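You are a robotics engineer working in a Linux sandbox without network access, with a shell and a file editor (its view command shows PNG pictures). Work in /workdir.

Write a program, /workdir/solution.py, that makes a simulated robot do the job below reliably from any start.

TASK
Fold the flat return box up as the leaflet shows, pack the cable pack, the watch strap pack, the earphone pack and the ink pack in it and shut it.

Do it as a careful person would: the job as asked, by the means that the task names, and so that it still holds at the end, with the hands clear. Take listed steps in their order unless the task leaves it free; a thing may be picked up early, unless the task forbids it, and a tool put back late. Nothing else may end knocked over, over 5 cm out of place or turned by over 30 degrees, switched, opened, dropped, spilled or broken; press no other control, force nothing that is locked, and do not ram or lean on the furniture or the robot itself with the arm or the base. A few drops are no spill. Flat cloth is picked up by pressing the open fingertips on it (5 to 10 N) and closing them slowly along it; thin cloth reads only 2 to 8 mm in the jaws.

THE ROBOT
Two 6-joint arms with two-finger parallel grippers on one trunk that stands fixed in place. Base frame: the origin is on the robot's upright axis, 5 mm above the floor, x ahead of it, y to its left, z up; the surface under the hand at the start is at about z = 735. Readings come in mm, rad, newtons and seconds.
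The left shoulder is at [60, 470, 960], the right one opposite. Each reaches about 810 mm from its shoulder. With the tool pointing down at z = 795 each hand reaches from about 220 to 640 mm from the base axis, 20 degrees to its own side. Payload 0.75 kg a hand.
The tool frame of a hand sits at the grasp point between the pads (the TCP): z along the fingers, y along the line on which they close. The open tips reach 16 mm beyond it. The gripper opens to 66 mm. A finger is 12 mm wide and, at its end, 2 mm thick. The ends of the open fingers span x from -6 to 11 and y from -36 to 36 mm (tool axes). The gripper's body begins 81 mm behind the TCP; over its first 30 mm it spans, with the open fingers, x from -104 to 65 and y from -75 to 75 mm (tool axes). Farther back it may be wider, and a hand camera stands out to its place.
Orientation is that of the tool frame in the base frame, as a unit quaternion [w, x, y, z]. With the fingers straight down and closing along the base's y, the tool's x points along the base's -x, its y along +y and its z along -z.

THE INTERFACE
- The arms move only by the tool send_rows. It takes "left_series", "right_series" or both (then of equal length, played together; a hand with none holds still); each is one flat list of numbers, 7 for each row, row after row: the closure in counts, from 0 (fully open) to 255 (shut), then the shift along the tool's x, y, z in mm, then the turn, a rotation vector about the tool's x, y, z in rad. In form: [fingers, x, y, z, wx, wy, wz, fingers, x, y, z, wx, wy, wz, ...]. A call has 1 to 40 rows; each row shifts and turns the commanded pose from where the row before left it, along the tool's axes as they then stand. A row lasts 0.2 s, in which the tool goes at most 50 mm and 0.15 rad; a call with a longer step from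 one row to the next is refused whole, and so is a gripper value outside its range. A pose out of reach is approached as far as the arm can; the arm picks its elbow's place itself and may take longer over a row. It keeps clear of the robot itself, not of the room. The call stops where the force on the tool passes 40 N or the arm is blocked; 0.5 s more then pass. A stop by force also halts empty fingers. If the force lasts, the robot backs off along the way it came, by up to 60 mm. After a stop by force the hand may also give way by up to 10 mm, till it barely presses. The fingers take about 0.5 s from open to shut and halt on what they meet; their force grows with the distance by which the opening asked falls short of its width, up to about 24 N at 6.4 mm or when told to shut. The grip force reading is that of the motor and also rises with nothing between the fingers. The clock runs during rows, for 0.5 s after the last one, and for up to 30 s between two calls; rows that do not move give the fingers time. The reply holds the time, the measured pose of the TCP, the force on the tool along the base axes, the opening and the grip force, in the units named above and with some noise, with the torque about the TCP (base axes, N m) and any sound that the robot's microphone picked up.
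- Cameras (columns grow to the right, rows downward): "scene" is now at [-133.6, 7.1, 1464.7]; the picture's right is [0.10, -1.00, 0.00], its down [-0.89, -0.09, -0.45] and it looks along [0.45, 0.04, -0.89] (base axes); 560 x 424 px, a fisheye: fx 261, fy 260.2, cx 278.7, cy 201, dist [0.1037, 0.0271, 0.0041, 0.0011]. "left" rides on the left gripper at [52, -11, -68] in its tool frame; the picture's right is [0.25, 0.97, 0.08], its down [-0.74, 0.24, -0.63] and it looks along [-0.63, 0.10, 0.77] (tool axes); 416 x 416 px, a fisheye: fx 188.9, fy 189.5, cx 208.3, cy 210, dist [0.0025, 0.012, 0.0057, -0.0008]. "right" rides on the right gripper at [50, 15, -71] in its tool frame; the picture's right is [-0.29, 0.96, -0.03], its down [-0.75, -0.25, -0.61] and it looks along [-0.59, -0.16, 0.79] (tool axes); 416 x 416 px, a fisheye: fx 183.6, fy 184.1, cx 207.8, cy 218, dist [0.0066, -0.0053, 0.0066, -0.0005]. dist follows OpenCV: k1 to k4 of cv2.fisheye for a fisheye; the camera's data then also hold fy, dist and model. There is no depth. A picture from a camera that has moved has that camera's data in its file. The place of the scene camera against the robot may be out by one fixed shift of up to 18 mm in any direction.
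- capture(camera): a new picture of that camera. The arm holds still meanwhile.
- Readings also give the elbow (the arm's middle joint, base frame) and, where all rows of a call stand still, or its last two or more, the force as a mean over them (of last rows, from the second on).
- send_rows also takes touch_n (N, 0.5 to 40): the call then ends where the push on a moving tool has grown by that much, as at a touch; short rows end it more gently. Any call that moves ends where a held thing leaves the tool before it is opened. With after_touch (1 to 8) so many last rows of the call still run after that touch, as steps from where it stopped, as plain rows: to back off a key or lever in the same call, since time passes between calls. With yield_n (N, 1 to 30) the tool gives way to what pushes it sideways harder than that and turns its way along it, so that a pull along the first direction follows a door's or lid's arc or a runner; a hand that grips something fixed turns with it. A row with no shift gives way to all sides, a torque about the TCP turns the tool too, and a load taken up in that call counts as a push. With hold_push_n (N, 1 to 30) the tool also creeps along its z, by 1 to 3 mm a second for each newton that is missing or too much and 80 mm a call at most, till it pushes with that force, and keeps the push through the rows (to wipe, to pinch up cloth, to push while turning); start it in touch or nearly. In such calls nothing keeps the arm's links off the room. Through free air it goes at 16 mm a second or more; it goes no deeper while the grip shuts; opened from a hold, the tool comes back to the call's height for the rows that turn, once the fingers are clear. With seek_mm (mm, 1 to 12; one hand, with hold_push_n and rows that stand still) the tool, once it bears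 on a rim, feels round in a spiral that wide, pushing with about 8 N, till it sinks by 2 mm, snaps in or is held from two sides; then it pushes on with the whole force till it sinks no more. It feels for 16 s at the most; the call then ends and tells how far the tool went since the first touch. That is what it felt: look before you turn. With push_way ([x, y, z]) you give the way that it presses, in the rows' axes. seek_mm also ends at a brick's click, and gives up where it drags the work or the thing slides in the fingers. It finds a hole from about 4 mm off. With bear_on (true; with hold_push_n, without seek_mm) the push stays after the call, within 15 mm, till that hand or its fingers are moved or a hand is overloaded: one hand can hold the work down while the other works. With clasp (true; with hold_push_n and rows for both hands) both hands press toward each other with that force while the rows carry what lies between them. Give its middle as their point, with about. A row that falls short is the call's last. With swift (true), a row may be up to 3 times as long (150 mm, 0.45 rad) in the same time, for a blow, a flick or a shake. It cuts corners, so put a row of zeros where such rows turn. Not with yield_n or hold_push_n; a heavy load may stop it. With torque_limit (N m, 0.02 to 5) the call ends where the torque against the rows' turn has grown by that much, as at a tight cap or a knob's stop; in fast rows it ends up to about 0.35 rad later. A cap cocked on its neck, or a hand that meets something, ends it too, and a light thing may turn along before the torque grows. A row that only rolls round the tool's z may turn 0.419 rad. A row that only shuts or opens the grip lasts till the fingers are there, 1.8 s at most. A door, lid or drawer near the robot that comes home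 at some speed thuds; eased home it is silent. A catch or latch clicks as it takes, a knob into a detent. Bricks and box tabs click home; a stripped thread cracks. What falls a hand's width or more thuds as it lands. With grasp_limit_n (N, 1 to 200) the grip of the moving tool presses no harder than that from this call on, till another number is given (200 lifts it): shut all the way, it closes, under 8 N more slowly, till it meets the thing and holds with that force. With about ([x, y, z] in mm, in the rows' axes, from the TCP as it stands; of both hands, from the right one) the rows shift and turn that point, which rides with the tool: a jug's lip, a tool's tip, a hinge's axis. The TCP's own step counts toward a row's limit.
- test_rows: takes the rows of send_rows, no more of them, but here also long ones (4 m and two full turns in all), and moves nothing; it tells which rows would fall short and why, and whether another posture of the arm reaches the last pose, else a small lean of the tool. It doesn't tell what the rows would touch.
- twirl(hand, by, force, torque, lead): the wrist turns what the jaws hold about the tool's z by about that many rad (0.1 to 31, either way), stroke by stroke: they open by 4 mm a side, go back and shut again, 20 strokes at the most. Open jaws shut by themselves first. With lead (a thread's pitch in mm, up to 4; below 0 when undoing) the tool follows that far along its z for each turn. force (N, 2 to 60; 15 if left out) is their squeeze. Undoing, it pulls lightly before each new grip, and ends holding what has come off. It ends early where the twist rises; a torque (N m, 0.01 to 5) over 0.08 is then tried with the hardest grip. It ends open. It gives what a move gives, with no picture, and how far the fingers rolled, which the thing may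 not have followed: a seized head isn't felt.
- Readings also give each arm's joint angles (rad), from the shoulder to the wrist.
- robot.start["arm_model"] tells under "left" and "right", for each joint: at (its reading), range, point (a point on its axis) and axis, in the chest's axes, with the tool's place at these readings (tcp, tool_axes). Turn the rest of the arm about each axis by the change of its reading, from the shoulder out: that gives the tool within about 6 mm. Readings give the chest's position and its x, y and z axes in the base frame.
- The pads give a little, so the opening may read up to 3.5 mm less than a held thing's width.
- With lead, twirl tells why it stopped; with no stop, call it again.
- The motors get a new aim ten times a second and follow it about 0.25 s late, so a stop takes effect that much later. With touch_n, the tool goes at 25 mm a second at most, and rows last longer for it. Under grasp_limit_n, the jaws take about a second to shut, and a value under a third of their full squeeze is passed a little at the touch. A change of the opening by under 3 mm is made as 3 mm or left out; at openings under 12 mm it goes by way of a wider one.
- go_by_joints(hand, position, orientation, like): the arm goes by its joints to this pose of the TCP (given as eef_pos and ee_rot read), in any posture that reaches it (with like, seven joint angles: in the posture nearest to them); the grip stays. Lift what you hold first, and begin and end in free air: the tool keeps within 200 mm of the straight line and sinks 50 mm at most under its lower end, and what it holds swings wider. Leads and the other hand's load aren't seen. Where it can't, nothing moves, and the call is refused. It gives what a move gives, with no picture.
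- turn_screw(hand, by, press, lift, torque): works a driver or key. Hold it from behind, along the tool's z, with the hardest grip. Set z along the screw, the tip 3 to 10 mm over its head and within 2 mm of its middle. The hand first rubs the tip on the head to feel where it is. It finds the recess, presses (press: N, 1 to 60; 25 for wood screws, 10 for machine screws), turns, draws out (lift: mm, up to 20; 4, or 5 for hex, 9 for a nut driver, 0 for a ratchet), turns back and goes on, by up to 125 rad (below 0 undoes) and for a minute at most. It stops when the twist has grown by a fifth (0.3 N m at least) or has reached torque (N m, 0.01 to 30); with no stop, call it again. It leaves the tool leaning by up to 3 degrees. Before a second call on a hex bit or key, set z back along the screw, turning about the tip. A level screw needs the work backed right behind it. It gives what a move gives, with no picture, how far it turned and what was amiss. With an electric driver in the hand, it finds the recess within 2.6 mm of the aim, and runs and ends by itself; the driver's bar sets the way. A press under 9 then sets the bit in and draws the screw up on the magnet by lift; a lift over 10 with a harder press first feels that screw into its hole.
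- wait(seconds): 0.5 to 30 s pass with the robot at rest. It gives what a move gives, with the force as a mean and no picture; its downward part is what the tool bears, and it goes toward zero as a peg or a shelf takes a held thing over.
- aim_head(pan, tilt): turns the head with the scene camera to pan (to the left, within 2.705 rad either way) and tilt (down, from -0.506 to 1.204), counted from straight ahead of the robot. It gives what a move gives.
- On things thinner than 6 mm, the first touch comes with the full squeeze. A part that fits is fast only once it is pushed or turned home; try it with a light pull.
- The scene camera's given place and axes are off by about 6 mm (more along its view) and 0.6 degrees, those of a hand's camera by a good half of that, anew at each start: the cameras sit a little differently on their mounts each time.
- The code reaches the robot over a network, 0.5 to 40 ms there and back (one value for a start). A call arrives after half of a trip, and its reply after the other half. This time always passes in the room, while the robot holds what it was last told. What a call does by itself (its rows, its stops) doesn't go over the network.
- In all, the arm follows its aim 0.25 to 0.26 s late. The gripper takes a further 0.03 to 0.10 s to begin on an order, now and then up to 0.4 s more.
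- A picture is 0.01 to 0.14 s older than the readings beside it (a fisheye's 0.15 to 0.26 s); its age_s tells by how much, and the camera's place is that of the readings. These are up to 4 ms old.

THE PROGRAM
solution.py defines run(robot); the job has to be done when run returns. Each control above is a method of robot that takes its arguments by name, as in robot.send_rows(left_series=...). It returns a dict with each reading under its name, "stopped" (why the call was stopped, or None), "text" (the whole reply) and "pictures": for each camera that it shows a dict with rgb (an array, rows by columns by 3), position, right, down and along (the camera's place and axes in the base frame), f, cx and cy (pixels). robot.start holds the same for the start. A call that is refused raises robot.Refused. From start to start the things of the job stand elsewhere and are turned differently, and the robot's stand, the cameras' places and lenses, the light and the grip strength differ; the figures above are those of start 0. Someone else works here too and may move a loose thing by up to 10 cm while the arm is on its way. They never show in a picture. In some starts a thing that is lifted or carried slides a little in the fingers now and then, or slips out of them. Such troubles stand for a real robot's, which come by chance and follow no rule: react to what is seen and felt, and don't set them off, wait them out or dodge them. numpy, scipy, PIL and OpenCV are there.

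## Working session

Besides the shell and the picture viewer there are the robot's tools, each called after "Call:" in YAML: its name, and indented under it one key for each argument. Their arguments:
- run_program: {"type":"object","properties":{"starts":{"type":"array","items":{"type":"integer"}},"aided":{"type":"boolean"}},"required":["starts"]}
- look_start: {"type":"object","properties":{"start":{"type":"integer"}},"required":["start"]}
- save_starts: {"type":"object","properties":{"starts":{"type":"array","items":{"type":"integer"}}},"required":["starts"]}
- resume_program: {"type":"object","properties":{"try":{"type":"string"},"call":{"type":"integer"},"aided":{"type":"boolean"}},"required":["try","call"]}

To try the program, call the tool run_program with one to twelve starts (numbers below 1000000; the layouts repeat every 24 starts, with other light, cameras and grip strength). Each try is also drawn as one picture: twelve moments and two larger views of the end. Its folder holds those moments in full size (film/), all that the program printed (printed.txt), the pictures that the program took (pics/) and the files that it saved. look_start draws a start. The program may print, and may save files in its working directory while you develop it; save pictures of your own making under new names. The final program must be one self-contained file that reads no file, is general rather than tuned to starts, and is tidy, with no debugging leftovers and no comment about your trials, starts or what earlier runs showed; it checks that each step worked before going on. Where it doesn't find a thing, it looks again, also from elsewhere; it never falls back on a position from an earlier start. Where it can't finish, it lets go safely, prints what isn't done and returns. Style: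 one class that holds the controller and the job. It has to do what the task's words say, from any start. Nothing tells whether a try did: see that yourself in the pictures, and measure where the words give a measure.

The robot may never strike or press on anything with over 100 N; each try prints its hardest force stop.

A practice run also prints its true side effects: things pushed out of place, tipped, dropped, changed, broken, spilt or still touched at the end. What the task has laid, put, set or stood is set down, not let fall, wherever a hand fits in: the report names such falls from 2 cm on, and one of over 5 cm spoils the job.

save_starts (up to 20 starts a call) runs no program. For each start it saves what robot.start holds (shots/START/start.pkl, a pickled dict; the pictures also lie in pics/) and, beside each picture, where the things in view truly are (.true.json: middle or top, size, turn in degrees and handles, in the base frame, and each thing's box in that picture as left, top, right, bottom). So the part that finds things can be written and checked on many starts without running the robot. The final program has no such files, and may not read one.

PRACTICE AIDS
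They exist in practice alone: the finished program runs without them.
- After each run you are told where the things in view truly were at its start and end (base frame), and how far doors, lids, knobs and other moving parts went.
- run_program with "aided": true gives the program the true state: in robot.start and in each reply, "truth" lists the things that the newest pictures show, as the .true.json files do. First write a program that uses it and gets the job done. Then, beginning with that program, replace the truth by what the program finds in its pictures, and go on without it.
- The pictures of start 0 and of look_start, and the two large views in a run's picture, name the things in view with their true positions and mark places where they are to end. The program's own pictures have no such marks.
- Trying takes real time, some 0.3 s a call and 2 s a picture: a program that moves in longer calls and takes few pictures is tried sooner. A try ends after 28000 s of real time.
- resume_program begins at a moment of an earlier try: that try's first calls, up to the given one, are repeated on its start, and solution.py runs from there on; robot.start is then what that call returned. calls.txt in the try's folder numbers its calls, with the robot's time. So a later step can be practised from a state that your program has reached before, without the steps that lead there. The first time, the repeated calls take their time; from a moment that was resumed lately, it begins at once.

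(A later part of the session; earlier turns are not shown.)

Call:
run_program:
  starts: [200,201,202,203,204,205,206,207,208,209,210,211]

```text
start 200: the program ran to its end; ended at 1176 s after 593 calls; force stops 0; side effects: none; picture: runs/164_start200/film.png
truly, at the start (base frame, mm): flat return box middle [325.0, -179.0, 733.0], turned -75.0 degrees; cable pack middle [337.0, 156.0, 745.0], turned -7.0 degrees; flat return box inside top [326.0, -178.0, 735.0], turned -75.0 degrees; watch strap pack middle [358.0, 96.0, 744.0], turned -84.0 degrees; earphone pack middle [456.0, 135.0, 746.0], turned -121.0 degrees; ink pack middle [393.0, 200.0, 746.0], turned -54.0 degrees; flat return box left side middle [296.0, -73.0, 733.0], turned to 0.0 degrees (shut 90.0, open 0.0); flat return box left back ear middle [384.0, -50.0, 733.0], turned to 0.0 degrees (shut 90.0, open 0.0); flat return box back wall middle [413.0, -155.0, 733.0], turned to -0.0 degrees (shut 90.0, open 0.0); flat return box left front ear middle [205.0, -98.0, 733.0], turned to -0.0 degrees (shut 90.0, open 0.0); flat return box front wall middle [236.0, -203.0, 733.0], turned to -0.0 degrees (shut 90.0, open 0.0); flat return box left lid wing middle [473.0, -36.0, 733.0], turned to 0.0 degrees (shut 90.0, open 0.0); flat return box lid middle [497.0, -132.0, 733.0], turned to -0.0 degrees (shut 90.0, open 0.0); flat return box wall top middle [211.0, -210.0, 733.0], turned to -0.0 degrees (shut 90.0, open 0.0); flat return box right side middle [353.0, -284.0, 733.0], turned to 0.0 degrees (shut 90.0, open 0.0); flat return box right back ear middle [441.0, -260.0, 733.0], turned to 0.0 degrees (shut 90.0, open 0.0)
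truly, at the end (base frame, mm): flat return box inside top [443.0, -300.0, 735.0], turned -124.0 degrees; ink pack middle [448.0, -256.0, 745.0], turned -34.0 degrees; flat return box right lid wing middle [402.0, -367.0, 761.0], turned to 101.3 degrees (shut 90.0, open 0.0); flat return box right side middle [394.0, -372.0, 756.0], turned to 89.7 degrees (shut 90.0, open 0.0); flat return box lid middle [448.0, -303.0, 778.0], turned to 93.0 degrees (shut 90.0, open 0.0); goods tray middle [379.0, 145.0, 738.0], turned 117.0 degrees; flat return box wall top middle [387.0, -263.0, 778.0], turned to 87.9 degrees (shut 90.0, open 0.0); flat return box lid flap middle [393.0, -267.0, 760.0], turned to 85.1 degrees (shut 90.0, open 0.0); flat return box inner wall middle [389.0, -265.0, 756.0], turned to 92.7 degrees (shut 90.0, open 0.0); flat return box front wall middle [384.0, -261.0, 756.0], turned to 89.4 degrees (shut 90.0, open 0.0); flat return box left side middle [490.0, -227.0, 756.0], turned to 89.1 degrees (shut 90.0, open 0.0); red t-shirt middle [593.0, 399.0, 768.0], its own corners (two of the hem, then the upper outer ends) [[525.0, 401.0, 737.0], [586.0, 399.0, 737.0], [633.0, 312.0, 737.0], [531.0, 457.0, 736.0]], the middle of its top edge [696.0, 383.0, 737.0], 19% lying open; returns basket middle [602.0, 391.0, 762.0], turned -86.0 degrees
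truly, parts that move: flat return box left side turns from 90 (shut) to 0 (open) degrees: 0 at the start, 0 to 144.2 on the way, 89.1 at the end; flat return box left back ear turns from 90 (shut) to 0 (open) degrees: 0 at the start, -18.4 to 152.8 on the way, 89.3 at the end; flat return box back wall turns from 90 (shut) to 0 (open) degrees: -0 at the start, -1.1 to 90.6 on the way, 87.2 at the end; flat return box left front ear turns from 90 (shut) to 0 (open) degrees: -0 at the start, -18.1 to 153.6 on the way, 89.6 at the end; flat return box front wall turns from 90 (shut) to 0 (open) degrees: -0 at the start, -0.2 to 90.7 on the way, 89.4 at the end; flat return box left lid wing turns from 90 (shut) to 0 (open) degrees: 0 at the start, 0 to 172 on the way, 95.7 at the end; flat return box lid turns from 90 (shut) to 0 (open) degrees: -0 at the start, -3.9 to 93 on the way, 93 at the end; flat return box wall top turns from 90 (shut) to 0 (open) degrees: -0 at the start, -2.7 to 87.9 on the way, 87.9 at the end
The box is folded, packed and shut.

start 201: the program ran to its end; ended at 1166 s after 551 calls; force stops 0; side effects: none; picture: runs/164_start201/film.png
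truly, at the start (base frame, mm): flat return box middle [369.0, -105.0, 738.0], turned -104.0 degrees; cable pack middle [306.0, 94.0, 749.0], turned -79.0 degrees; flat return box inside top [371.0, -106.0, 739.0], turned -104.0 degrees; watch strap pack middle [308.0, 174.0, 749.0], turned 147.0 degrees; earphone pack middle [417.0, 98.0, 750.0], turned -119.0 degrees; ink pack middle [388.0, 170.0, 750.0], turned 52.0 degrees; flat return box right side middle [343.0, -211.0, 738.0], turned to 0.0 degrees (shut 90.0, open 0.0); flat return box back wall middle [458.0, -127.0, 738.0], turned to -0.0 degrees (shut 90.0, open 0.0); flat return box right back ear middle [432.0, -233.0, 738.0], turned to 0.0 degrees (shut 90.0, open 0.0); flat return box front wall middle [280.0, -83.0, 738.0], turned to -0.0 degrees (shut 90.0, open 0.0); flat return box right front ear middle [252.0, -189.0, 738.0], turned to -0.0 degrees (shut 90.0, open 0.0); flat return box lid middle [542.0, -148.0, 738.0], turned to 0.0 degrees (shut 90.0, open 0.0); flat return box wall top middle [255.0, -77.0, 738.0], turned to -0.0 degrees (shut 90.0, open 0.0); flat return box right lid wing middle [521.0, -245.0, 738.0], turned to 0.0 degrees (shut 90.0, open 0.0); flat return box left side middle [396.0, 1.0, 738.0], turned to 0.0 degrees (shut 90.0, open 0.0); flat return box left back ear middle [484.0, -22.0, 738.0], turned to 0.0 degrees (shut 90.0, open 0.0)
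truly, at the end (base frame, mm): flat return box middle [428.0, -312.0, 738.0], turned -123.0 degrees; flat return box inside top [430.0, -313.0, 739.0], turned -123.0 degrees; ink pack middle [430.0, -262.0, 750.0], turned 149.0 degrees; flat return box right lid wing middle [388.0, -382.0, 765.0], turned to 95.4 degrees (shut 90.0, open 0.0); flat return box right side middle [381.0, -385.0, 760.0], turned to 89.5 degrees (shut 90.0, open 0.0); flat return box lid middle [434.0, -316.0, 782.0], turned to 93.3 degrees (shut 90.0, open 0.0); flat return box wall top middle [373.0, -277.0, 783.0], turned to 89.9 degrees (shut 90.0, open 0.0); goods tray middle [352.0, 140.0, 742.0], turned 89.0 degrees; flat return box lid flap middle [379.0, -281.0, 763.0], turned to 85.3 degrees (shut 90.0, open 0.0); flat return box inner wall middle [376.0, -278.0, 761.0], turned to 90.1 degrees (shut 90.0, open 0.0); flat return box front wall middle [370.0, -275.0, 760.0], turned to 89.4 degrees (shut 90.0, open 0.0); flat return box left side middle [475.0, -240.0, 760.0], turned to 89.3 degrees (shut 90.0, open 0.0); red t-shirt middle [595.0, 387.0, 773.0], its own corners (two of the hem, then the upper outer ends) [[528.0, 391.0, 742.0], [589.0, 386.0, 742.0], [632.0, 298.0, 743.0], [537.0, 447.0, 741.0]], the middle of its top edge [698.0, 366.0, 742.0], 19% lying open; returns basket middle [604.0, 379.0, 768.0], turned -88.0 degrees
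truly, parts that move: flat return box right side turns from 90 (shut) to 0 (open) degrees: 0 at the start, 0 to 147.3 on the way, 89.5 at the end; flat return box back wall turns from 90 (shut) to 0 (open) degrees: -0 at the start, -0.8 to 90.6 on the way, 87.2 at the end; flat return box right back ear turns from 90 (shut) to 0 (open) degrees: 0 at the start, -31.2 to 152.9 on the way, 89.4 at the end; flat return box front wall turns from 90 (shut) to 0 (open) degrees: -0 at the start, -0.1 to 90.7 on the way, 89.4 at the end; flat return box right front ear turns from 90 (shut) to 0 (open) degrees: -0 at the start, -31.3 to 153.5 on the way, 89.6 at the end; flat return box lid turns from 90 (shut) to 0 (open) degrees: 0 at the start, -1.4 to 93.5 on the way, 93.3 at the end; flat return box wall top turns from 90 (shut) to 0 (open) degrees: -0 at the start, -0 to 90.5 on the way, 89.9 at the end; flat return box right lid wing turns from 90 (shut) to 0 (open) degrees: 0 at the start, 0 to 172 on the way, 95.4 at the end
The box is folded, packed and shut.

start 202: the program ran to its end; ended at 1183 s after 568 calls; force stops 0; side effects: none; picture: runs/164_start202/film.png
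truly, at the start (base frame, mm): flat return box middle [336.0, -281.0, 734.0], turned -57.0 degrees; cable pack middle [353.0, 91.0, 745.0], turned 114.0 degrees; flat return box inside top [337.0, -280.0, 736.0], turned -57.0 degrees; watch strap pack middle [392.0, 7.0, 746.0], turned 148.0 degrees; earphone pack middle [290.0, 37.0, 746.0], turned -76.0 degrees; ink pack middle [322.0, -28.0, 746.0], turned -178.0 degrees; flat return box right back ear middle [471.0, -323.0, 734.0], turned to 0.0 degrees (shut 90.0, open 0.0); flat return box right side middle [395.0, -373.0, 734.0], turned to 0.0 degrees (shut 90.0, open 0.0); flat return box back wall middle [413.0, -231.0, 734.0], turned to -0.0 degrees (shut 90.0, open 0.0); flat return box right lid wing middle [541.0, -266.0, 734.0], turned to 0.0 degrees (shut 90.0, open 0.0); flat return box lid middle [486.0, -185.0, 734.0], turned to 0.0 degrees (shut 90.0, open 0.0); flat return box right front ear middle [315.0, -424.0, 734.0], turned to -0.0 degrees (shut 90.0, open 0.0); goods tray middle [339.0, 31.0, 739.0], turned -66.0 degrees; flat return box front wall middle [258.0, -331.0, 734.0], turned to -0.0 degrees (shut 90.0, open 0.0); flat return box left back ear middle [353.0, -140.0, 734.0], turned to 0.0 degrees (shut 90.0, open 0.0); flat return box left side middle [277.0, -189.0, 734.0], turned to 0.0 degrees (shut 90.0, open 0.0)
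truly, at the end (base frame, mm): flat return box middle [432.0, -295.0, 734.0], turned -123.0 degrees; cable pack middle [476.0, -282.0, 744.0], turned 149.0 degrees; flat return box inside top [434.0, -296.0, 736.0], turned -123.0 degrees; earphone pack middle [431.0, -344.0, 745.0], turned -32.0 degrees; ink pack middle [434.0, -248.0, 746.0], turned -31.0 degrees; flat return box right lid wing middle [393.0, -364.0, 762.0], turned to 100.9 degrees (shut 90.0, open 0.0); flat return box right side middle [385.0, -368.0, 757.0], turned to 89.3 degrees (shut 90.0, open 0.0); flat return box right back ear middle [455.0, -383.0, 757.0], turned to 89.3 degrees (shut 90.0, open 0.0); flat return box lid middle [438.0, -299.0, 779.0], turned to 92.9 degrees (shut 90.0, open 0.0); flat return box wall top middle [377.0, -260.0, 780.0], turned to 85.4 degrees (shut 90.0, open 0.0); flat return box back wall middle [491.0, -333.0, 757.0], turned to 87.2 degrees (shut 90.0, open 0.0); flat return box lid flap middle [383.0, -264.0, 761.0], turned to 85.1 degrees (shut 90.0, open 0.0); flat return box inner wall middle [379.0, -261.0, 758.0], turned to 95.1 degrees (shut 90.0, open 0.0); flat return box front wall middle [374.0, -258.0, 757.0], turned to 89.4 degrees (shut 90.0, open 0.0); flat return box left back ear middle [521.0, -279.0, 757.0], turned to 89.3 degrees (shut 90.0, open 0.0); goods tray middle [338.0, 37.0, 739.0], turned -67.0 degrees
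truly, parts that move: flat return box right back ear turns from 90 (shut) to 0 (open) degrees: 0 at the start, -23.9 to 152.2 on the way, 89.3 at the end; flat return box right side turns from 90 (shut) to 0 (open) degrees: 0 at the start, 0 to 146.3 on the way, 89.3 at the end; flat return box back wall turns from 90 (shut) to 0 (open) degrees: -0 at the start, -0.8 to 90.6 on the way, 87.2 at the end; flat return box right lid wing turns from 90 (shut) to 0 (open) degrees: 0 at the start, 0 to 172 on the way, 100.9 at the end; flat return box lid turns from 90 (shut) to 0 (open) degrees: 0 at the start, -2.3 to 92.9 on the way, 92.9 at the end; flat return box right front ear turns from 90 (shut) to 0 (open) degrees: -0 at the start, -23.4 to 152.1 on the way, 89.6 at the end; flat return box front wall turns from 90 (shut) to 0 (open) degrees: -0 at the start, -0.1 to 90.7 on the way, 89.4 at the end; flat return box left back ear turns from 90 (shut) to 0 (open) degrees: 0 at the start, -22.4 to 153.1 on the way, 89.3 at the end
The box is folded, packed and shut.

start 203: the program ran to its end; ended at 1190 s after 575 calls; force stops 0; side effects: none; picture: runs/164_start203/film.png
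truly, at the start (base frame, mm): flat return box middle [479.0, -306.0, 748.0], turned 177.0 degrees; cable pack middle [332.0, 94.0, 759.0], turned -20.0 degrees; flat return box inside top [479.0, -308.0, 749.0], turned 177.0 degrees; watch strap pack middle [416.0, 81.0, 758.0], turned -173.0 degrees; earphone pack middle [422.0, -19.0, 759.0], turned -144.0 degrees; ink pack middle [342.0, -33.0, 760.0], turned 140.0 degrees; flat return box right back ear middle [364.0, -390.0, 748.0], turned to 0.0 degrees (shut 90.0, open 0.0); flat return box right side middle [370.0, -299.0, 748.0], turned to 0.0 degrees (shut 90.0, open 0.0); flat return box back wall middle [473.0, -397.0, 748.0], turned to -0.0 degrees (shut 90.0, open 0.0); flat return box right lid wing middle [369.0, -481.0, 748.0], turned to 0.0 degrees (shut 90.0, open 0.0); goods tray middle [373.0, 42.0, 752.0], turned 5.0 degrees; flat return box right front ear middle [376.0, -205.0, 748.0], turned to -0.0 degrees (shut 90.0, open 0.0); flat return box lid middle [468.0, -484.0, 748.0], turned to 0.0 degrees (shut 90.0, open 0.0); flat return box front wall middle [484.0, -214.0, 748.0], turned to -0.0 degrees (shut 90.0, open 0.0); flat return box wall top middle [486.0, -188.0, 748.0], turned to -0.0 degrees (shut 90.0, open 0.0); flat return box left back ear middle [582.0, -403.0, 748.0], turned to 0.0 degrees (shut 90.0, open 0.0)
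truly, at the end (base frame, mm): cable pack middle [459.0, -301.0, 758.0], turned 148.0 degrees; flat return box inside top [421.0, -311.0, 749.0], turned -123.0 degrees; earphone pack middle [417.0, -362.0, 758.0], turned -35.0 degrees; ink pack middle [422.0, -257.0, 759.0], turned -31.0 degrees; flat return box right lid wing middle [379.0, -381.0, 776.0], turned to 92.8 degrees (shut 90.0, open 0.0); flat return box right side middle [372.0, -383.0, 770.0], turned to 89.6 degrees (shut 90.0, open 0.0); flat return box right back ear middle [441.0, -397.0, 770.0], turned to 89.4 degrees (shut 90.0, open 0.0); flat return box lid middle [425.0, -314.0, 793.0], turned to 92.4 degrees (shut 90.0, open 0.0); flat return box wall top middle [364.0, -274.0, 793.0], turned to 90.5 degrees (shut 90.0, open 0.0); flat return box lid flap middle [371.0, -279.0, 775.0], turned to 86.1 degrees (shut 90.0, open 0.0); flat return box back wall middle [478.0, -348.0, 770.0], turned to 87.2 degrees (shut 90.0, open 0.0); flat return box inner wall middle [367.0, -276.0, 770.0], turned to 89.6 degrees (shut 90.0, open 0.0); flat return box front wall middle [361.0, -272.0, 770.0], turned to 89.4 degrees (shut 90.0, open 0.0); goods tray middle [375.0, 45.0, 752.0], turned 5.0 degrees; flat return box left side middle [467.0, -237.0, 770.0], turned to 89.3 degrees (shut 90.0, open 0.0); red t-shirt middle [680.0, 274.0, 783.0], its own corners (two of the hem, then the upper outer ends) [[612.0, 279.0, 751.0], [673.0, 274.0, 752.0], [717.0, 185.0, 751.0], [621.0, 335.0, 751.0]], the middle of its top edge [783.0, 254.0, 752.0], 19% lying open
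truly, parts that move: flat return box right back ear turns from 90 (shut) to 0 (open) degrees: 0 at the start, -39.5 to 153.1 on the way, 89.4 at the end; flat return box right side turns from 90 (shut) to 0 (open) degrees: 0 at the start, 0 to 149.2 on the way, 89.6 at the end; flat return box back wall turns from 90 (shut) to 0 (open) degrees: -0 at the start, -2.3 to 90.6 on the way, 87.2 at the end; flat return box right lid wing turns from 90 (shut) to 0 (open) degrees: 0 at the start, 0 to 172 on the way, 92.8 at the end; flat return box right front ear turns from 90 (shut) to 0 (open) degrees: -0 at the start, -39.6 to 153.7 on the way, 89.6 at the end; flat return box lid turns from 90 (shut) to 0 (open) degrees: 0 at the start, -2.4 to 92.8 on the way, 92.4 at the end; flat return box front wall turns from 90 (shut) to 0 (open) degrees: -0 at the start, -0 to 90.7 on the way, 89.4 at the end; flat return box wall top turns from 90 (shut) to 0 (open) degrees: -0 at the start, -0 to 91.4 on the way, 90.5 at the end
The box is folded, packed and shut.

start 204: the program ran to its end; ended at 1229 s after 608 calls; force stops 0; side effects: none; picture: runs/164_start204/film.png
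truly, at the start (base frame, mm): flat return box middle [344.0, -212.0, 739.0], turned 178.0 degrees; cable pack middle [386.0, 178.0, 751.0], turned 19.0 degrees; flat return box inside top [344.0, -214.0, 740.0], turned 178.0 degrees; watch strap pack middle [409.0, 99.0, 750.0], turned 111.0 degrees; earphone pack middle [281.0, 157.0, 752.0], turned 93.0 degrees; ink pack middle [289.0, 90.0, 750.0], turned 150.0 degrees; goods tray middle [335.0, 132.0, 743.0], turned -81.0 degrees; flat return box front wall middle [348.0, -121.0, 739.0], turned to -0.0 degrees (shut 90.0, open 0.0); flat return box wall top middle [349.0, -95.0, 739.0], turned to -0.0 degrees (shut 90.0, open 0.0); flat return box left side middle [454.0, -216.0, 739.0], turned to 0.0 degrees (shut 90.0, open 0.0); flat return box left front ear middle [457.0, -122.0, 739.0], turned to -0.0 degrees (shut 90.0, open 0.0); flat return box inner wall middle [350.0, -69.0, 739.0], turned to 0.0 degrees (shut 90.0, open 0.0); flat return box back wall middle [341.0, -304.0, 739.0], turned to -0.0 degrees (shut 90.0, open 0.0); flat return box right side middle [235.0, -208.0, 739.0], turned to 0.0 degrees (shut 90.0, open 0.0); flat return box left back ear middle [450.0, -307.0, 739.0], turned to 0.0 degrees (shut 90.0, open 0.0); flat return box right front ear middle [239.0, -114.0, 739.0], turned to -0.0 degrees (shut 90.0, open 0.0)
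truly, at the end (base frame, mm): flat return box middle [443.0, -287.0, 739.0], turned -124.0 degrees; cable pack middle [484.0, -285.0, 750.0], turned 146.0 degrees; flat return box inside top [444.0, -288.0, 740.0], turned -124.0 degrees; earphone pack middle [443.0, -339.0, 751.0], turned 146.0 degrees; ink pack middle [446.0, -248.0, 749.0], turned -34.0 degrees; flat return box right lid wing middle [403.0, -355.0, 768.0], turned to 101.0 degrees (shut 90.0, open 0.0); flat return box right side middle [395.0, -359.0, 762.0], turned to 89.3 degrees (shut 90.0, open 0.0); goods tray middle [330.0, 142.0, 743.0], turned -81.0 degrees; flat return box right back ear middle [464.0, -374.0, 762.0], turned to 89.3 degrees (shut 90.0, open 0.0); flat return box lid middle [449.0, -291.0, 784.0], turned to 92.6 degrees (shut 90.0, open 0.0); flat return box wall top middle [388.0, -250.0, 784.0], turned to 89.5 degrees (shut 90.0, open 0.0); flat return box back wall middle [501.0, -325.0, 762.0], turned to 87.2 degrees (shut 90.0, open 0.0); flat return box lid flap middle [394.0, -254.0, 766.0], turned to 85.7 degrees (shut 90.0, open 0.0); flat return box inner wall middle [391.0, -252.0, 762.0], turned to 90.8 degrees (shut 90.0, open 0.0); flat return box front wall middle [385.0, -248.0, 762.0], turned to 89.4 degrees (shut 90.0, open 0.0); flat return box left back ear middle [532.0, -272.0, 762.0], turned to 89.3 degrees (shut 90.0, open 0.0)
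truly, parts that move: flat return box front wall turns from 90 (shut) to 0 (open) degrees: -0 at the start, -0.3 to 90.7 on the way, 89.4 at the end; flat return box wall top turns from 90 (shut) to 0 (open) degrees: -0 at the start, -3.1 to 89.8 on the way, 89.5 at the end; flat return box left side turns from 90 (shut) to 0 (open) degrees: 0 at the start, 0 to 143.3 on the way, 89.2 at the end; flat return box left front ear turns from 90 (shut) to 0 (open) degrees: -0 at the start, -20.4 to 152.2 on the way, 89.6 at the end; flat return box inner wall turns from 90 (shut) to 0 (open) degrees: 0 at the start, -0.2 to 124.2 on the way, 90.8 at the end; flat return box back wall turns from 90 (shut) to 0 (open) degrees: -0 at the start, -0.7 to 90.6 on the way, 87.2 at the end; flat return box right side turns from 90 (shut) to 0 (open) degrees: 0 at the start, 0 to 145.6 on the way, 89.3 at the end; flat return box left back ear turns from 90 (shut) to 0 (open) degrees: 0 at the start, -20.4 to 154.6 on the way, 89.3 at the end
ink pack: a finger is blocked
The box is folded, packed and shut.

start 205: the program ran to its end; ended at 1189 s after 578 calls; force stops 0; side effects: none; picture: runs/164_start205/film.png
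truly, at the start (base frame, mm): flat return box middle [371.0, -246.0, 739.0], turned -159.0 degrees; cable pack middle [409.0, 114.0, 750.0], turned 127.0 degrees; flat return box inside top [372.0, -247.0, 740.0], turned -159.0 degrees; watch strap pack middle [423.0, 23.0, 750.0], turned 12.0 degrees; earphone pack middle [312.0, 121.0, 750.0], turned -93.0 degrees; ink pack middle [324.0, 24.0, 751.0], turned -60.0 degrees; goods tray middle [369.0, 62.0, 743.0], turned -86.0 degrees; flat return box front wall middle [338.0, -160.0, 739.0], turned to -0.0 degrees (shut 90.0, open 0.0); flat return box right side middle [270.0, -285.0, 739.0], turned to 0.0 degrees (shut 90.0, open 0.0); flat return box wall top middle [329.0, -136.0, 739.0], turned to -0.0 degrees (shut 90.0, open 0.0); flat return box right front ear middle [236.0, -198.0, 739.0], turned to -0.0 degrees (shut 90.0, open 0.0); flat return box back wall middle [405.0, -331.0, 739.0], turned to -0.0 degrees (shut 90.0, open 0.0); flat return box inner wall middle [319.0, -112.0, 739.0], turned to 0.0 degrees (shut 90.0, open 0.0); flat return box right back ear middle [303.0, -370.0, 739.0], turned to 0.0 degrees (shut 90.0, open 0.0); flat return box left side middle [473.0, -206.0, 739.0], turned to 0.0 degrees (shut 90.0, open 0.0); flat return box left front ear middle [439.0, -118.0, 739.0], turned to -0.0 degrees (shut 90.0, open 0.0)
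truly, at the end (base frame, mm): flat return box middle [429.0, -316.0, 739.0], turned -123.0 degrees; flat return box inside top [431.0, -317.0, 740.0], turned -123.0 degrees; ink pack middle [431.0, -269.0, 749.0], turned -31.0 degrees; flat return box right lid wing middle [389.0, -385.0, 768.0], turned to 95.1 degrees (shut 90.0, open 0.0); flat return box right side middle [382.0, -388.0, 761.0], turned to 89.4 degrees (shut 90.0, open 0.0); flat return box lid middle [435.0, -320.0, 785.0], turned to 92.2 degrees (shut 90.0, open 0.0); flat return box wall top middle [374.0, -280.0, 784.0], turned to 87.5 degrees (shut 90.0, open 0.0); flat return box lid flap middle [381.0, -284.0, 767.0], turned to 86.5 degrees (shut 90.0, open 0.0); flat return box inner wall middle [377.0, -282.0, 762.0], turned to 92.4 degrees (shut 90.0, open 0.0); flat return box back wall middle [488.0, -354.0, 761.0], turned to 87.1 degrees (shut 90.0, open 0.0); flat return box front wall middle [371.0, -278.0, 761.0], turned to 89.4 degrees (shut 90.0, open 0.0); goods tray middle [371.0, 65.0, 743.0], turned -87.0 degrees; flat return box left side middle [477.0, -243.0, 761.0], turned to 89.1 degrees (shut 90.0, open 0.0); red t-shirt middle [614.0, 334.0, 774.0], its own corners (two of the hem, then the upper outer ends) [[546.0, 332.0, 743.0], [608.0, 333.0, 743.0], [659.0, 249.0, 743.0], [550.0, 389.0, 742.0]], the middle of its top edge [718.0, 323.0, 743.0], 19% lying open; returns basket middle [624.0, 327.0, 771.0], turned -83.0 degrees
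truly, parts that move: flat return box front wall turns from 90 (shut) to 0 (open) degrees: -0 at the start, -0.1 to 90.6 on the way, 89.4 at the end; flat return box right side turns from 90 (shut) to 0 (open) degrees: 0 at the start, 0 to 148.1 on the way, 89.4 at the end; flat return box wall top turns from 90 (shut) to 0 (open) degrees: -0 at the start, -2.2 to 88.2 on the way, 87.5 at the end; flat return box right front ear turns from 90 (shut) to 0 (open) degrees: -0 at the start, -27.8 to 153.9 on the way, 89.6 at the end; flat return box back wall turns from 90 (shut) to 0 (open) degrees: -0 at the start, -0.8 to 90.6 on the way, 87.1 at the end; flat return box inner wall turns from 90 (shut) to 0 (open) degrees: 0 at the start, -0.2 to 127.9 on the way, 92.4 at the end; flat return box right back ear turns from 90 (shut) to 0 (open) degrees: 0 at the start, -27.8 to 153.2 on the way, 89.3 at the end; flat return box left side turns from 90 (shut) to 0 (open) degrees: 0 at the start, 0 to 145.1 on the way, 89.1 at the end
The box is folded, packed and shut.

start 206: the program ran to its end; ended at 1492 s after 716 calls; force stops 0; side effects: none; picture: runs/164_start206/film.png
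truly, at the start (base frame, mm): flat return box middle [364.0, -229.0, 738.0], turned -98.0 degrees; cable pack middle [422.0, 74.0, 750.0], turned -147.0 degrees; flat return box inside top [365.0, -229.0, 739.0], turned -98.0 degrees; watch strap pack middle [429.0, 170.0, 748.0], turned 34.0 degrees; earphone pack middle [325.0, 82.0, 750.0], turned 2.0 degrees; ink pack middle [356.0, 170.0, 750.0], turned -15.0 degrees; flat return box left side middle [380.0, -121.0, 738.0], turned to 0.0 degrees (shut 90.0, open 0.0); flat return box back wall middle [455.0, -242.0, 738.0], turned to -0.0 degrees (shut 90.0, open 0.0); flat return box front wall middle [273.0, -215.0, 738.0], turned to -0.0 degrees (shut 90.0, open 0.0); flat return box left back ear middle [470.0, -134.0, 738.0], turned to 0.0 degrees (shut 90.0, open 0.0); flat return box left front ear middle [286.0, -107.0, 738.0], turned to -0.0 degrees (shut 90.0, open 0.0); flat return box wall top middle [247.0, -211.0, 738.0], turned to -0.0 degrees (shut 90.0, open 0.0); flat return box right side middle [348.0, -337.0, 738.0], turned to 0.0 degrees (shut 90.0, open 0.0); flat return box inner wall middle [222.0, -208.0, 738.0], turned to 0.0 degrees (shut 90.0, open 0.0); goods tray middle [390.0, 128.0, 742.0], turned -104.0 degrees; flat return box right back ear middle [438.0, -350.0, 738.0], turned to 0.0 degrees (shut 90.0, open 0.0)
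truly, at the end (base frame, mm): cable pack middle [468.0, -303.0, 748.0], turned -34.0 degrees; flat return box inside top [426.0, -315.0, 739.0], turned -123.0 degrees; earphone pack middle [422.0, -367.0, 749.0], turned 146.0 degrees; ink pack middle [425.0, -265.0, 749.0], turned 150.0 degrees; flat return box right lid wing middle [385.0, -384.0, 766.0], turned to 95.4 degrees (shut 90.0, open 0.0); flat return box right side middle [378.0, -388.0, 760.0], turned to 89.1 degrees (shut 90.0, open 0.0); flat return box right back ear middle [447.0, -402.0, 760.0], turned to 89.4 degrees (shut 90.0, open 0.0); flat return box lid middle [431.0, -318.0, 782.0], turned to 92.4 degrees (shut 90.0, open 0.0); flat return box wall top middle [369.0, -279.0, 783.0], turned to 87.0 degrees (shut 90.0, open 0.0); flat return box lid flap middle [376.0, -283.0, 764.0], turned to 85.8 degrees (shut 90.0, open 0.0); flat return box back wall middle [484.0, -352.0, 760.0], turned to 87.7 degrees (shut 90.0, open 0.0); flat return box inner wall middle [372.0, -281.0, 761.0], turned to 93.6 degrees (shut 90.0, open 0.0); flat return box front wall middle [367.0, -277.0, 760.0], turned to 89.4 degrees (shut 90.0, open 0.0); goods tray middle [386.0, 130.0, 742.0], turned -104.0 degrees; flat return box left back ear middle [514.0, -298.0, 760.0], turned to 89.4 degrees (shut 90.0, open 0.0); flat return box left lid wing middle [472.0, -249.0, 766.0], turned to 96.6 degrees (shut 90.0, open 0.0)
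truly, parts that move: flat return box left side turns from 90 (shut) to 0 (open) degrees: 0 at the start, 0 to 145.5 on the way, 89.1 at the end; flat return box back wall turns from 90 (shut) to 0 (open) degrees: -0 at the start, -1.5 to 90.6 on the way, 87.7 at the end; flat return box front wall turns from 90 (shut) to 0 (open) degrees: -0 at the start, -0.3 to 90.7 on the way, 89.4 at the end; flat return box left back ear turns from 90 (shut) to 0 (open) degrees: 0 at the start, -26.3 to 152 on the way, 89.4 at the end; flat return box left front ear turns from 90 (shut) to 0 (open) degrees: -0 at the start, -26.4 to 159.2 on the way, 89.7 at the end; flat return box wall top turns from 90 (shut) to 0 (open) degrees: -0 at the start, -2.5 to 87.3 on the way, 87 at the end; flat return box right side turns from 90 (shut) to 0 (open) degrees: 0 at the start, 0 to 145.8 on the way, 89.1 at the end; flat return box inner wall turns from 90 (shut) to 0 (open) degrees: 0 at the start, 0 to 126.9 on the way, 93.6 at the end
inner wall: it slipped from the fingers
front wall: its tabs don't snap in
front wall: its tabs don't snap in
The box is folded, packed and shut.

start 207: the program ran to its end; ended at 1233 s after 599 calls; force stops 0; side effects: none; picture: runs/164_start207/film.png
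truly, at the start (base frame, mm): flat return box middle [514.0, -287.0, 733.0], turned 164.0 degrees; cable pack middle [388.0, 28.0, 744.0], turned -94.0 degrees; flat return box inside top [513.0, -289.0, 734.0], turned 164.0 degrees; watch strap pack middle [411.0, -47.0, 744.0], turned 36.0 degrees; earphone pack middle [528.0, -51.0, 744.0], turned -101.0 degrees; ink pack middle [496.0, 40.0, 745.0], turned -151.0 degrees; flat return box right side middle [409.0, -256.0, 733.0], turned to 0.0 degrees (shut 90.0, open 0.0); flat return box right front ear middle [436.0, -166.0, 733.0], turned to -0.0 degrees (shut 90.0, open 0.0); flat return box right back ear middle [384.0, -343.0, 733.0], turned to 0.0 degrees (shut 90.0, open 0.0); goods tray middle [468.0, -9.0, 737.0], turned 96.0 degrees; flat return box front wall middle [540.0, -199.0, 733.0], turned to -0.0 degrees (shut 90.0, open 0.0); flat return box wall top middle [547.0, -174.0, 733.0], turned to -0.0 degrees (shut 90.0, open 0.0); flat return box back wall middle [488.0, -375.0, 733.0], turned to -0.0 degrees (shut 90.0, open 0.0); flat return box inner wall middle [555.0, -150.0, 733.0], turned to 0.0 degrees (shut 90.0, open 0.0); flat return box right lid wing middle [368.0, -433.0, 733.0], turned to 0.0 degrees (shut 90.0, open 0.0); flat return box lid middle [463.0, -458.0, 733.0], turned to 0.0 degrees (shut 90.0, open 0.0)
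truly, at the end (base frame, mm): flat return box inside top [420.0, -306.0, 734.0], turned -122.0 degrees; earphone pack middle [415.0, -355.0, 744.0], turned -33.0 degrees; ink pack middle [422.0, -255.0, 744.0], turned -32.0 degrees; flat return box right lid wing middle [379.0, -376.0, 761.0], turned to 93.0 degrees (shut 90.0, open 0.0); flat return box right side middle [372.0, -379.0, 755.0], turned to 89.2 degrees (shut 90.0, open 0.0); flat return box right back ear middle [442.0, -392.0, 755.0], turned to 89.3 degrees (shut 90.0, open 0.0); flat return box lid middle [424.0, -309.0, 778.0], turned to 92.5 degrees (shut 90.0, open 0.0); flat return box wall top middle [362.0, -270.0, 778.0], turned to 88.9 degrees (shut 90.0, open 0.0); flat return box lid flap middle [369.0, -274.0, 760.0], turned to 85.5 degrees (shut 90.0, open 0.0); flat return box inner wall middle [365.0, -272.0, 756.0], turned to 91.7 degrees (shut 90.0, open 0.0); flat return box front wall middle [360.0, -268.0, 755.0], turned to 89.4 degrees (shut 90.0, open 0.0); flat return box left back ear middle [507.0, -288.0, 755.0], turned to 89.3 degrees (shut 90.0, open 0.0); flat return box left lid wing middle [465.0, -238.0, 761.0], turned to 92.0 degrees (shut 90.0, open 0.0); flat return box left side middle [464.0, -231.0, 755.0], turned to 89.3 degrees (shut 90.0, open 0.0); goods tray middle [450.0, -9.0, 737.0], turned 96.0 degrees
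truly, parts that move: flat return box right side turns from 90 (shut) to 0 (open) degrees: 0 at the start, 0 to 145.7 on the way, 89.2 at the end; flat return box right front ear turns from 90 (shut) to 0 (open) degrees: -0 at the start, -26.9 to 153.2 on the way, 89.6 at the end; flat return box right back ear turns from 90 (shut) to 0 (open) degrees: 0 at the start, -26.8 to 153.2 on the way, 89.3 at the end; flat return box front wall turns from 90 (shut) to 0 (open) degrees: -0 at the start, -0.1 to 90.7 on the way, 89.4 at the end; flat return box wall top turns from 90 (shut) to 0 (open) degrees: -0 at the start, -3 to 88.9 on the way, 88.9 at the end; flat return box back wall turns from 90 (shut) to 0 (open) degrees: -0 at the start, -0.9 to 90.6 on the way, 87.2 at the end; flat return box inner wall turns from 90 (shut) to 0 (open) degrees: 0 at the start, 0 to 128.3 on the way, 91.7 at the end; flat return box right lid wing turns from 90 (shut) to 0 (open) degrees: 0 at the start, 0 to 166.5 on the way, 93 at the end
ink pack: a finger is blocked
The box is folded, packed and shut.

start 208: the program ran to its end; ended at 1149 s after 551 calls; force stops 0; side effects: none; picture: runs/164_start208/film.png
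truly, at the start (base frame, mm): flat return box middle [325.0, -155.0, 741.0], turned -66.0 degrees; cable pack middle [446.0, 211.0, 752.0], turned 65.0 degrees; flat return box inside top [327.0, -154.0, 743.0], turned -66.0 degrees; watch strap pack middle [439.0, 134.0, 753.0], turned 157.0 degrees; earphone pack middle [327.0, 240.0, 753.0], turned -124.0 degrees; ink pack middle [314.0, 148.0, 753.0], turned -179.0 degrees; goods tray middle [378.0, 179.0, 746.0], turned -94.0 degrees; flat return box left side middle [281.0, -55.0, 741.0], turned to 0.0 degrees (shut 90.0, open 0.0); flat return box left back ear middle [365.0, -18.0, 741.0], turned to 0.0 degrees (shut 90.0, open 0.0); flat return box left front ear middle [195.0, -92.0, 741.0], turned to -0.0 degrees (shut 90.0, open 0.0); flat return box front wall middle [241.0, -191.0, 741.0], turned to -0.0 degrees (shut 90.0, open 0.0); flat return box left lid wing middle [452.0, 8.0, 741.0], turned to 0.0 degrees (shut 90.0, open 0.0); flat return box wall top middle [217.0, -202.0, 741.0], turned to -0.0 degrees (shut 90.0, open 0.0); flat return box inner wall middle [194.0, -212.0, 741.0], turned to -0.0 degrees (shut 90.0, open 0.0); flat return box back wall middle [409.0, -118.0, 741.0], turned to -0.0 degrees (shut 90.0, open 0.0); flat return box right side middle [369.0, -255.0, 741.0], turned to 0.0 degrees (shut 90.0, open 0.0)
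truly, at the end (base frame, mm): flat return box middle [426.0, -311.0, 741.0], turned -123.0 degrees; cable pack middle [468.0, -297.0, 751.0], turned 148.0 degrees; flat return box inside top [428.0, -312.0, 743.0], turned -123.0 degrees; earphone pack middle [425.0, -362.0, 752.0], turned -36.0 degrees; ink pack middle [428.0, -261.0, 752.0], turned -31.0 degrees; flat return box right lid wing middle [386.0, -381.0, 769.0], turned to 94.6 degrees (shut 90.0, open 0.0); flat return box right side middle [379.0, -384.0, 764.0], turned to 89.2 degrees (shut 90.0, open 0.0); flat return box right back ear middle [448.0, -398.0, 764.0], turned to 89.3 degrees (shut 90.0, open 0.0); goods tray middle [378.0, 179.0, 746.0], turned -94.0 degrees; flat return box lid middle [432.0, -315.0, 786.0], turned to 93.2 degrees (shut 90.0, open 0.0); flat return box wall top middle [371.0, -275.0, 786.0], turned to 89.8 degrees (shut 90.0, open 0.0); flat return box back wall middle [485.0, -349.0, 764.0], turned to 87.2 degrees (shut 90.0, open 0.0); flat return box lid flap middle [377.0, -279.0, 767.0], turned to 84.8 degrees (shut 90.0, open 0.0); flat return box inner wall middle [374.0, -277.0, 764.0], turned to 90.8 degrees (shut 90.0, open 0.0); flat return box front wall middle [368.0, -273.0, 764.0], turned to 89.4 degrees (shut 90.0, open 0.0); flat return box left back ear middle [515.0, -296.0, 764.0], turned to 89.4 degrees (shut 90.0, open 0.0)
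truly, parts that move: flat return box left side turns from 90 (shut) to 0 (open) degrees: 0 at the start, 0 to 146.4 on the way, 89.7 at the end; flat return box left back ear turns from 90 (shut) to 0 (open) degrees: 0 at the start, -27.9 to 152.7 on the way, 89.4 at the end; flat return box left front ear turns from 90 (shut) to 0 (open) degrees: -0 at the start, -27.9 to 153.1 on the way, 89.6 at the end; flat return box front wall turns from 90 (shut) to 0 (open) degrees: -0 at the start, -0.1 to 90.7 on the way, 89.4 at the end; flat return box left lid wing turns from 90 (shut) to 0 (open) degrees: 0 at the start, 0 to 166.5 on the way, 97.3 at the end; flat return box wall top turns from 90 (shut) to 0 (open) degrees: -0 at the start, -0.4 to 89.8 on the way, 89.8 at the end; flat return box inner wall turns from 90 (shut) to 0 (open) degrees: -0 at the start, -0 to 128.9 on the way, 90.8 at the end; flat return box back wall turns from 90 (shut) to 0 (open) degrees: -0 at the start, -1.1 to 90.6 on the way, 87.2 at the end
The box is folded, packed and shut.

start 209: the program ran to its end; ended at 1260 s after 599 calls; force stops 0; side effects: none; picture: runs/164_start209/film.png
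truly, at the start (base frame, mm): flat return box middle [422.0, -370.0, 739.0], turned -152.0 degrees; cable pack middle [475.0, 38.0, 750.0], turned -2.0 degrees; flat return box inside top [423.0, -371.0, 740.0], turned -152.0 degrees; watch strap pack middle [485.0, -63.0, 750.0], turned -125.0 degrees; earphone pack middle [393.0, 16.0, 750.0], turned 73.0 degrees; ink pack middle [394.0, -73.0, 751.0], turned 9.0 degrees; flat return box front wall middle [379.0, -289.0, 739.0], turned to -0.0 degrees (shut 90.0, open 0.0); flat return box back wall middle [466.0, -450.0, 739.0], turned to -0.0 degrees (shut 90.0, open 0.0); flat return box left side middle [518.0, -318.0, 739.0], turned to 0.0 degrees (shut 90.0, open 0.0); flat return box right side middle [326.0, -422.0, 739.0], turned to 0.0 degrees (shut 90.0, open 0.0); flat return box wall top middle [366.0, -266.0, 739.0], turned to -0.0 degrees (shut 90.0, open 0.0); goods tray middle [437.0, -23.0, 743.0], turned -86.0 degrees; flat return box inner wall middle [354.0, -244.0, 739.0], turned to 0.0 degrees (shut 90.0, open 0.0); flat return box left front ear middle [473.0, -235.0, 739.0], turned to -0.0 degrees (shut 90.0, open 0.0); flat return box right front ear middle [282.0, -339.0, 739.0], turned to -0.0 degrees (shut 90.0, open 0.0); flat return box left back ear middle [562.0, -398.0, 739.0], turned to 0.0 degrees (shut 90.0, open 0.0)
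truly, at the end (base frame, mm): flat return box middle [425.0, -284.0, 739.0], turned -122.0 degrees; cable pack middle [471.0, -273.0, 749.0], turned 150.0 degrees; flat return box inside top [427.0, -285.0, 740.0], turned -122.0 degrees; watch strap pack middle [397.0, -300.0, 749.0], turned -31.0 degrees; earphone pack middle [428.0, -333.0, 749.0], turned 148.0 degrees; ink pack middle [427.0, -234.0, 750.0], turned 150.0 degrees; flat return box right lid wing middle [386.0, -355.0, 767.0], turned to 92.7 degrees (shut 90.0, open 0.0); flat return box right side middle [380.0, -358.0, 761.0], turned to 89.5 degrees (shut 90.0, open 0.0); flat return box right back ear middle [449.0, -371.0, 761.0], turned to 89.4 degrees (shut 90.0, open 0.0); flat return box lid middle [431.0, -288.0, 784.0], turned to 92.7 degrees (shut 90.0, open 0.0); flat return box wall top middle [369.0, -249.0, 784.0], turned to 89.5 degrees (shut 90.0, open 0.0); flat return box back wall middle [485.0, -321.0, 761.0], turned to 87.2 degrees (shut 90.0, open 0.0); flat return box lid flap middle [376.0, -253.0, 766.0], turned to 85.3 degrees (shut 90.0, open 0.0); flat return box inner wall middle [372.0, -251.0, 762.0], turned to 91.1 degrees (shut 90.0, open 0.0); flat return box front wall middle [367.0, -247.0, 761.0], turned to 89.4 degrees (shut 90.0, open 0.0); flat return box left back ear middle [514.0, -267.0, 761.0], turned to 89.3 degrees (shut 90.0, open 0.0)
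truly, parts that move: flat return box front wall turns from 90 (shut) to 0 (open) degrees: -0 at the start, -0.2 to 90.7 on the way, 89.4 at the end; flat return box back wall turns from 90 (shut) to 0 (open) degrees: -0 at the start, -1.2 to 90.6 on the way, 87.2 at the end; flat return box left side turns from 90 (shut) to 0 (open) degrees: 0 at the start, 0 to 147.2 on the way, 89.2 at the end; flat return box right side turns from 90 (shut) to 0 (open) degrees: 0 at the start, 0 to 147.3 on the way, 89.5 at the end; flat return box wall top turns from 90 (shut) to 0 (open) degrees: -0 at the start, -2.2 to 89.5 on the way, 89.5 at the end; flat return box inner wall turns from 90 (shut) to 0 (open) degrees: 0 at the start, 0 to 129.1 on the way, 91.1 at the end; flat return box left front ear turns from 90 (shut) to 0 (open) degrees: -0 at the start, -26.3 to 153.7 on the way, 89.6 at the end; flat return box right front ear turns from 90 (shut) to 0 (open) degrees: -0 at the start, -30.8 to 153.1 on the way, 89.6 at the end
inner wall: it slipped from the fingers
The box is folded, packed and shut.

start 210: the program ran to its end; ended at 1122 s after 524 calls; force stops 0; side effects: goods tray was pushed out of place; watch strap pack was let fall 4 cm into its place; picture: runs/164_start210/film.png
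truly, at the start (base frame, mm): flat return box middle [416.0, -359.0, 740.0], turned -138.0 degrees; cable pack middle [310.0, 57.0, 751.0], turned 139.0 degrees; flat return box inside top [417.0, -360.0, 741.0], turned -138.0 degrees; watch strap pack middle [291.0, -25.0, 751.0], turned -150.0 degrees; earphone pack middle [404.0, -61.0, 751.0], turned 86.0 degrees; ink pack middle [414.0, 27.0, 752.0], turned 113.0 degrees; goods tray middle [357.0, 3.0, 744.0], turned 77.0 degrees; flat return box right side middle [334.0, -431.0, 740.0], turned to 0.0 degrees (shut 90.0, open 0.0); flat return box front wall middle [355.0, -290.0, 740.0], turned to -0.0 degrees (shut 90.0, open 0.0); flat return box right front ear middle [272.0, -361.0, 740.0], turned to -0.0 degrees (shut 90.0, open 0.0); flat return box right back ear middle [395.0, -499.0, 740.0], turned to 0.0 degrees (shut 90.0, open 0.0); flat return box back wall middle [477.0, -427.0, 740.0], turned to -0.0 degrees (shut 90.0, open 0.0); flat return box wall top middle [337.0, -271.0, 740.0], turned to -0.0 degrees (shut 90.0, open 0.0); flat return box inner wall middle [320.0, -252.0, 740.0], turned to 0.0 degrees (shut 90.0, open 0.0); flat return box left side middle [497.0, -286.0, 740.0], turned to 0.0 degrees (shut 90.0, open 0.0); flat return box left front ear middle [434.0, -216.0, 740.0], turned to -0.0 degrees (shut 90.0, open 0.0)
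truly, at the end (base frame, mm): flat return box middle [321.0, -147.0, 740.0], turned -170.0 degrees; cable pack middle [360.0, -170.0, 750.0], turned 101.0 degrees; flat return box inside top [321.0, -148.0, 741.0], turned -170.0 degrees; watch strap pack middle [295.0, -106.0, 757.0], turned 102.0 degrees; earphone pack middle [374.0, 100.0, 751.0], turned 87.0 degrees; ink pack middle [384.0, 189.0, 752.0], turned 114.0 degrees; flat return box lid flap middle [357.0, -346.0, 865.0], turned to 57.1 degrees (shut 90.0, open 0.0); flat return box right lid wing middle [270.0, -305.0, 822.0], turned to 101.5 degrees (shut 90.0, open 0.0); flat return box lid middle [349.0, -299.0, 807.0], turned to 0.3 degrees (shut 90.0, open 0.0); flat return box left lid wing middle [426.0, -276.0, 822.0], turned to 98.1 degrees (shut 90.0, open 0.0); goods tray middle [327.0, 164.0, 744.0], turned 78.0 degrees; flat return box back wall middle [337.0, -232.0, 754.0], turned to 38.2 degrees (shut 90.0, open 0.0); flat return box right back ear middle [272.0, -223.0, 763.0], turned to 88.4 degrees (shut 90.0, open 0.0); flat return box left back ear middle [393.0, -201.0, 762.0], turned to 88.4 degrees (shut 90.0, open 0.0); flat return box right side middle [236.0, -162.0, 762.0], turned to 88.9 degrees (shut 90.0, open 0.0); flat return box left side middle [406.0, -131.0, 762.0], turned to 89.4 degrees (shut 90.0, open 0.0)
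truly, parts that move: flat return box right side turns from 90 (shut) to 0 (open) degrees: 0 at the start, 0 to 145.9 on the way, 88.9 at the end; flat return box front wall turns from 90 (shut) to 0 (open) degrees: -0 at the start, -0 to 90.6 on the way, 89.5 at the end; flat return box right front ear turns from 90 (shut) to 0 (open) degrees: -0 at the start, -22.5 to 152.4 on the way, 89.6 at the end; flat return box right back ear turns from 90 (shut) to 0 (open) degrees: 0 at the start, -22.9 to 152.9 on the way, 88.4 at the end; flat return box back wall turns from 90 (shut) to 0 (open) degrees: -0 at the start, -1 to 80.2 on the way, 38.2 at the end; flat return box wall top turns from 90 (shut) to 0 (open) degrees: -0 at the start, -0 to 85.6 on the way, 78 at the end; flat return box inner wall turns from 90 (shut) to 0 (open) degrees: 0 at the start, 0 to 126.8 on the way, 100.8 at the end; flat return box left side turns from 90 (shut) to 0 (open) degrees: 0 at the start, 0 to 147.9 on the way, 89.4 at the end
cable pack: it slipped from the fingers
watch strap pack: it slipped from the fingers
Stopped because the watch strap pack isn't to be seen. Not done: packing, shutting the lid, tidying up

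start 211: the program ran to its end; ended at 1192 s after 552 calls; force stops 0; side effects: none; picture: runs/164_start211/film.png
truly, at the start (base frame, mm): flat return box middle [441.0, -174.0, 747.0], turned -164.0 degrees; cable pack middle [355.0, 133.0, 759.0], turned -89.0 degrees; flat return box inside top [442.0, -176.0, 749.0], turned -164.0 degrees; watch strap pack middle [432.0, 147.0, 759.0], turned -19.0 degrees; earphone pack middle [451.0, 266.0, 760.0], turned 45.0 degrees; ink pack middle [371.0, 285.0, 760.0], turned 154.0 degrees; flat return box front wall middle [416.0, -86.0, 747.0], turned to -0.0 degrees (shut 90.0, open 0.0); flat return box right side middle [336.0, -205.0, 747.0], turned to 0.0 degrees (shut 90.0, open 0.0); flat return box right front ear middle [310.0, -114.0, 747.0], turned to -0.0 degrees (shut 90.0, open 0.0); flat return box wall top middle [408.0, -61.0, 747.0], turned to -0.0 degrees (shut 90.0, open 0.0); flat return box inner wall middle [401.0, -37.0, 747.0], turned to 0.0 degrees (shut 90.0, open 0.0); flat return box back wall middle [467.0, -262.0, 747.0], turned to -0.0 degrees (shut 90.0, open 0.0); flat return box right back ear middle [362.0, -292.0, 747.0], turned to 0.0 degrees (shut 90.0, open 0.0); flat return box left side middle [546.0, -144.0, 747.0], turned to 0.0 degrees (shut 90.0, open 0.0); flat return box left front ear middle [520.0, -53.0, 747.0], turned to -0.0 degrees (shut 90.0, open 0.0); goods tray middle [403.0, 197.0, 752.0], turned 167.0 degrees
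truly, at the end (base frame, mm): flat return box inside top [426.0, -288.0, 749.0], turned -123.0 degrees; ink pack middle [425.0, -238.0, 758.0], turned -32.0 degrees; flat return box right lid wing middle [385.0, -357.0, 776.0], turned to 95.5 degrees (shut 90.0, open 0.0); flat return box right side middle [378.0, -360.0, 770.0], turned to 89.2 degrees (shut 90.0, open 0.0); flat return box right back ear middle [447.0, -375.0, 770.0], turned to 89.3 degrees (shut 90.0, open 0.0); goods tray middle [403.0, 197.0, 752.0], turned 167.0 degrees; flat return box lid middle [431.0, -291.0, 793.0], turned to 92.5 degrees (shut 90.0, open 0.0); flat return box wall top middle [369.0, -252.0, 793.0], turned to 89.6 degrees (shut 90.0, open 0.0); flat return box back wall middle [484.0, -325.0, 770.0], turned to 87.2 degrees (shut 90.0, open 0.0); flat return box lid flap middle [376.0, -256.0, 775.0], turned to 85.5 degrees (shut 90.0, open 0.0); flat return box inner wall middle [372.0, -253.0, 770.0], turned to 90.9 degrees (shut 90.0, open 0.0); flat return box front wall middle [366.0, -250.0, 770.0], turned to 89.4 degrees (shut 90.0, open 0.0); flat return box left back ear middle [514.0, -271.0, 770.0], turned to 89.3 degrees (shut 90.0, open 0.0); flat return box left lid wing middle [472.0, -222.0, 776.0], turned to 93.8 degrees (shut 90.0, open 0.0); flat return box left side middle [472.0, -214.0, 770.0], turned to 89.2 degrees (shut 90.0, open 0.0)
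truly, parts that move: flat return box front wall turns from 90 (shut) to 0 (open) degrees: -0 at the start, -0.1 to 90.6 on the way, 89.4 at the end; flat return box right side turns from 90 (shut) to 0 (open) degrees: 0 at the start, 0 to 144.7 on the way, 89.2 at the end; flat return box right front ear turns from 90 (shut) to 0 (open) degrees: -0 at the start, -24.3 to 153.5 on the way, 89.6 at the end; flat return box wall top turns from 90 (shut) to 0 (open) degrees: -0 at the start, -0 to 89.7 on the way, 89.6 at the end; flat return box inner wall turns from 90 (shut) to 0 (open) degrees: 0 at the start, -0.1 to 126 on the way, 90.9 at the end; flat return box back wall turns from 90 (shut) to 0 (open) degrees: -0 at the start, -0.7 to 90.6 on the way, 87.2 at the end; flat return box right back ear turns from 90 (shut) to 0 (open) degrees: 0 at the start, -24.2 to 150.8 on the way, 89.3 at the end; flat return box left side turns from 90 (shut) to 0 (open) degrees: 0 at the start, 0 to 145.9 on the way, 89.2 at the end
The box is folded, packed and shut.
```

```bash
cd /workdir; for d in runs/164_*; do echo "== $d"; cat $d/printed.txt | head -20; done
```

```text
== runs/164_start200
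The box is folded, packed and shut.
== runs/164_start201
The box is folded, packed and shut.
== runs/164_start202
The box is folded, packed and shut.
== runs/164_start203
The box is folded, packed and shut.
== runs/164_start204
ink pack: a finger is blocked
The box is folded, packed and shut.
== runs/164_start205
The box is folded, packed and shut.
== runs/164_start206
inner wall: it slipped from the fingers
front wall: its tabs don't snap in
front wall: its tabs don't snap in
The box is folded, packed and shut.
== runs/164_start207
ink pack: a finger is blocked
The box is folded, packed and shut.
== runs/164_start208
The box is folded, packed and shut.
== runs/164_start209
inner wall: it slipped from the fingers
The box is folded, packed and shut.
== runs/164_start210
cable pack: it slipped from the fingers
watch strap pack: it slipped from the fingers
Stopped because the watch strap pack isn't to be seen. Not done: packing, shutting the lid, tidying up
== runs/164_start211
The box is folded, packed and shut.
```

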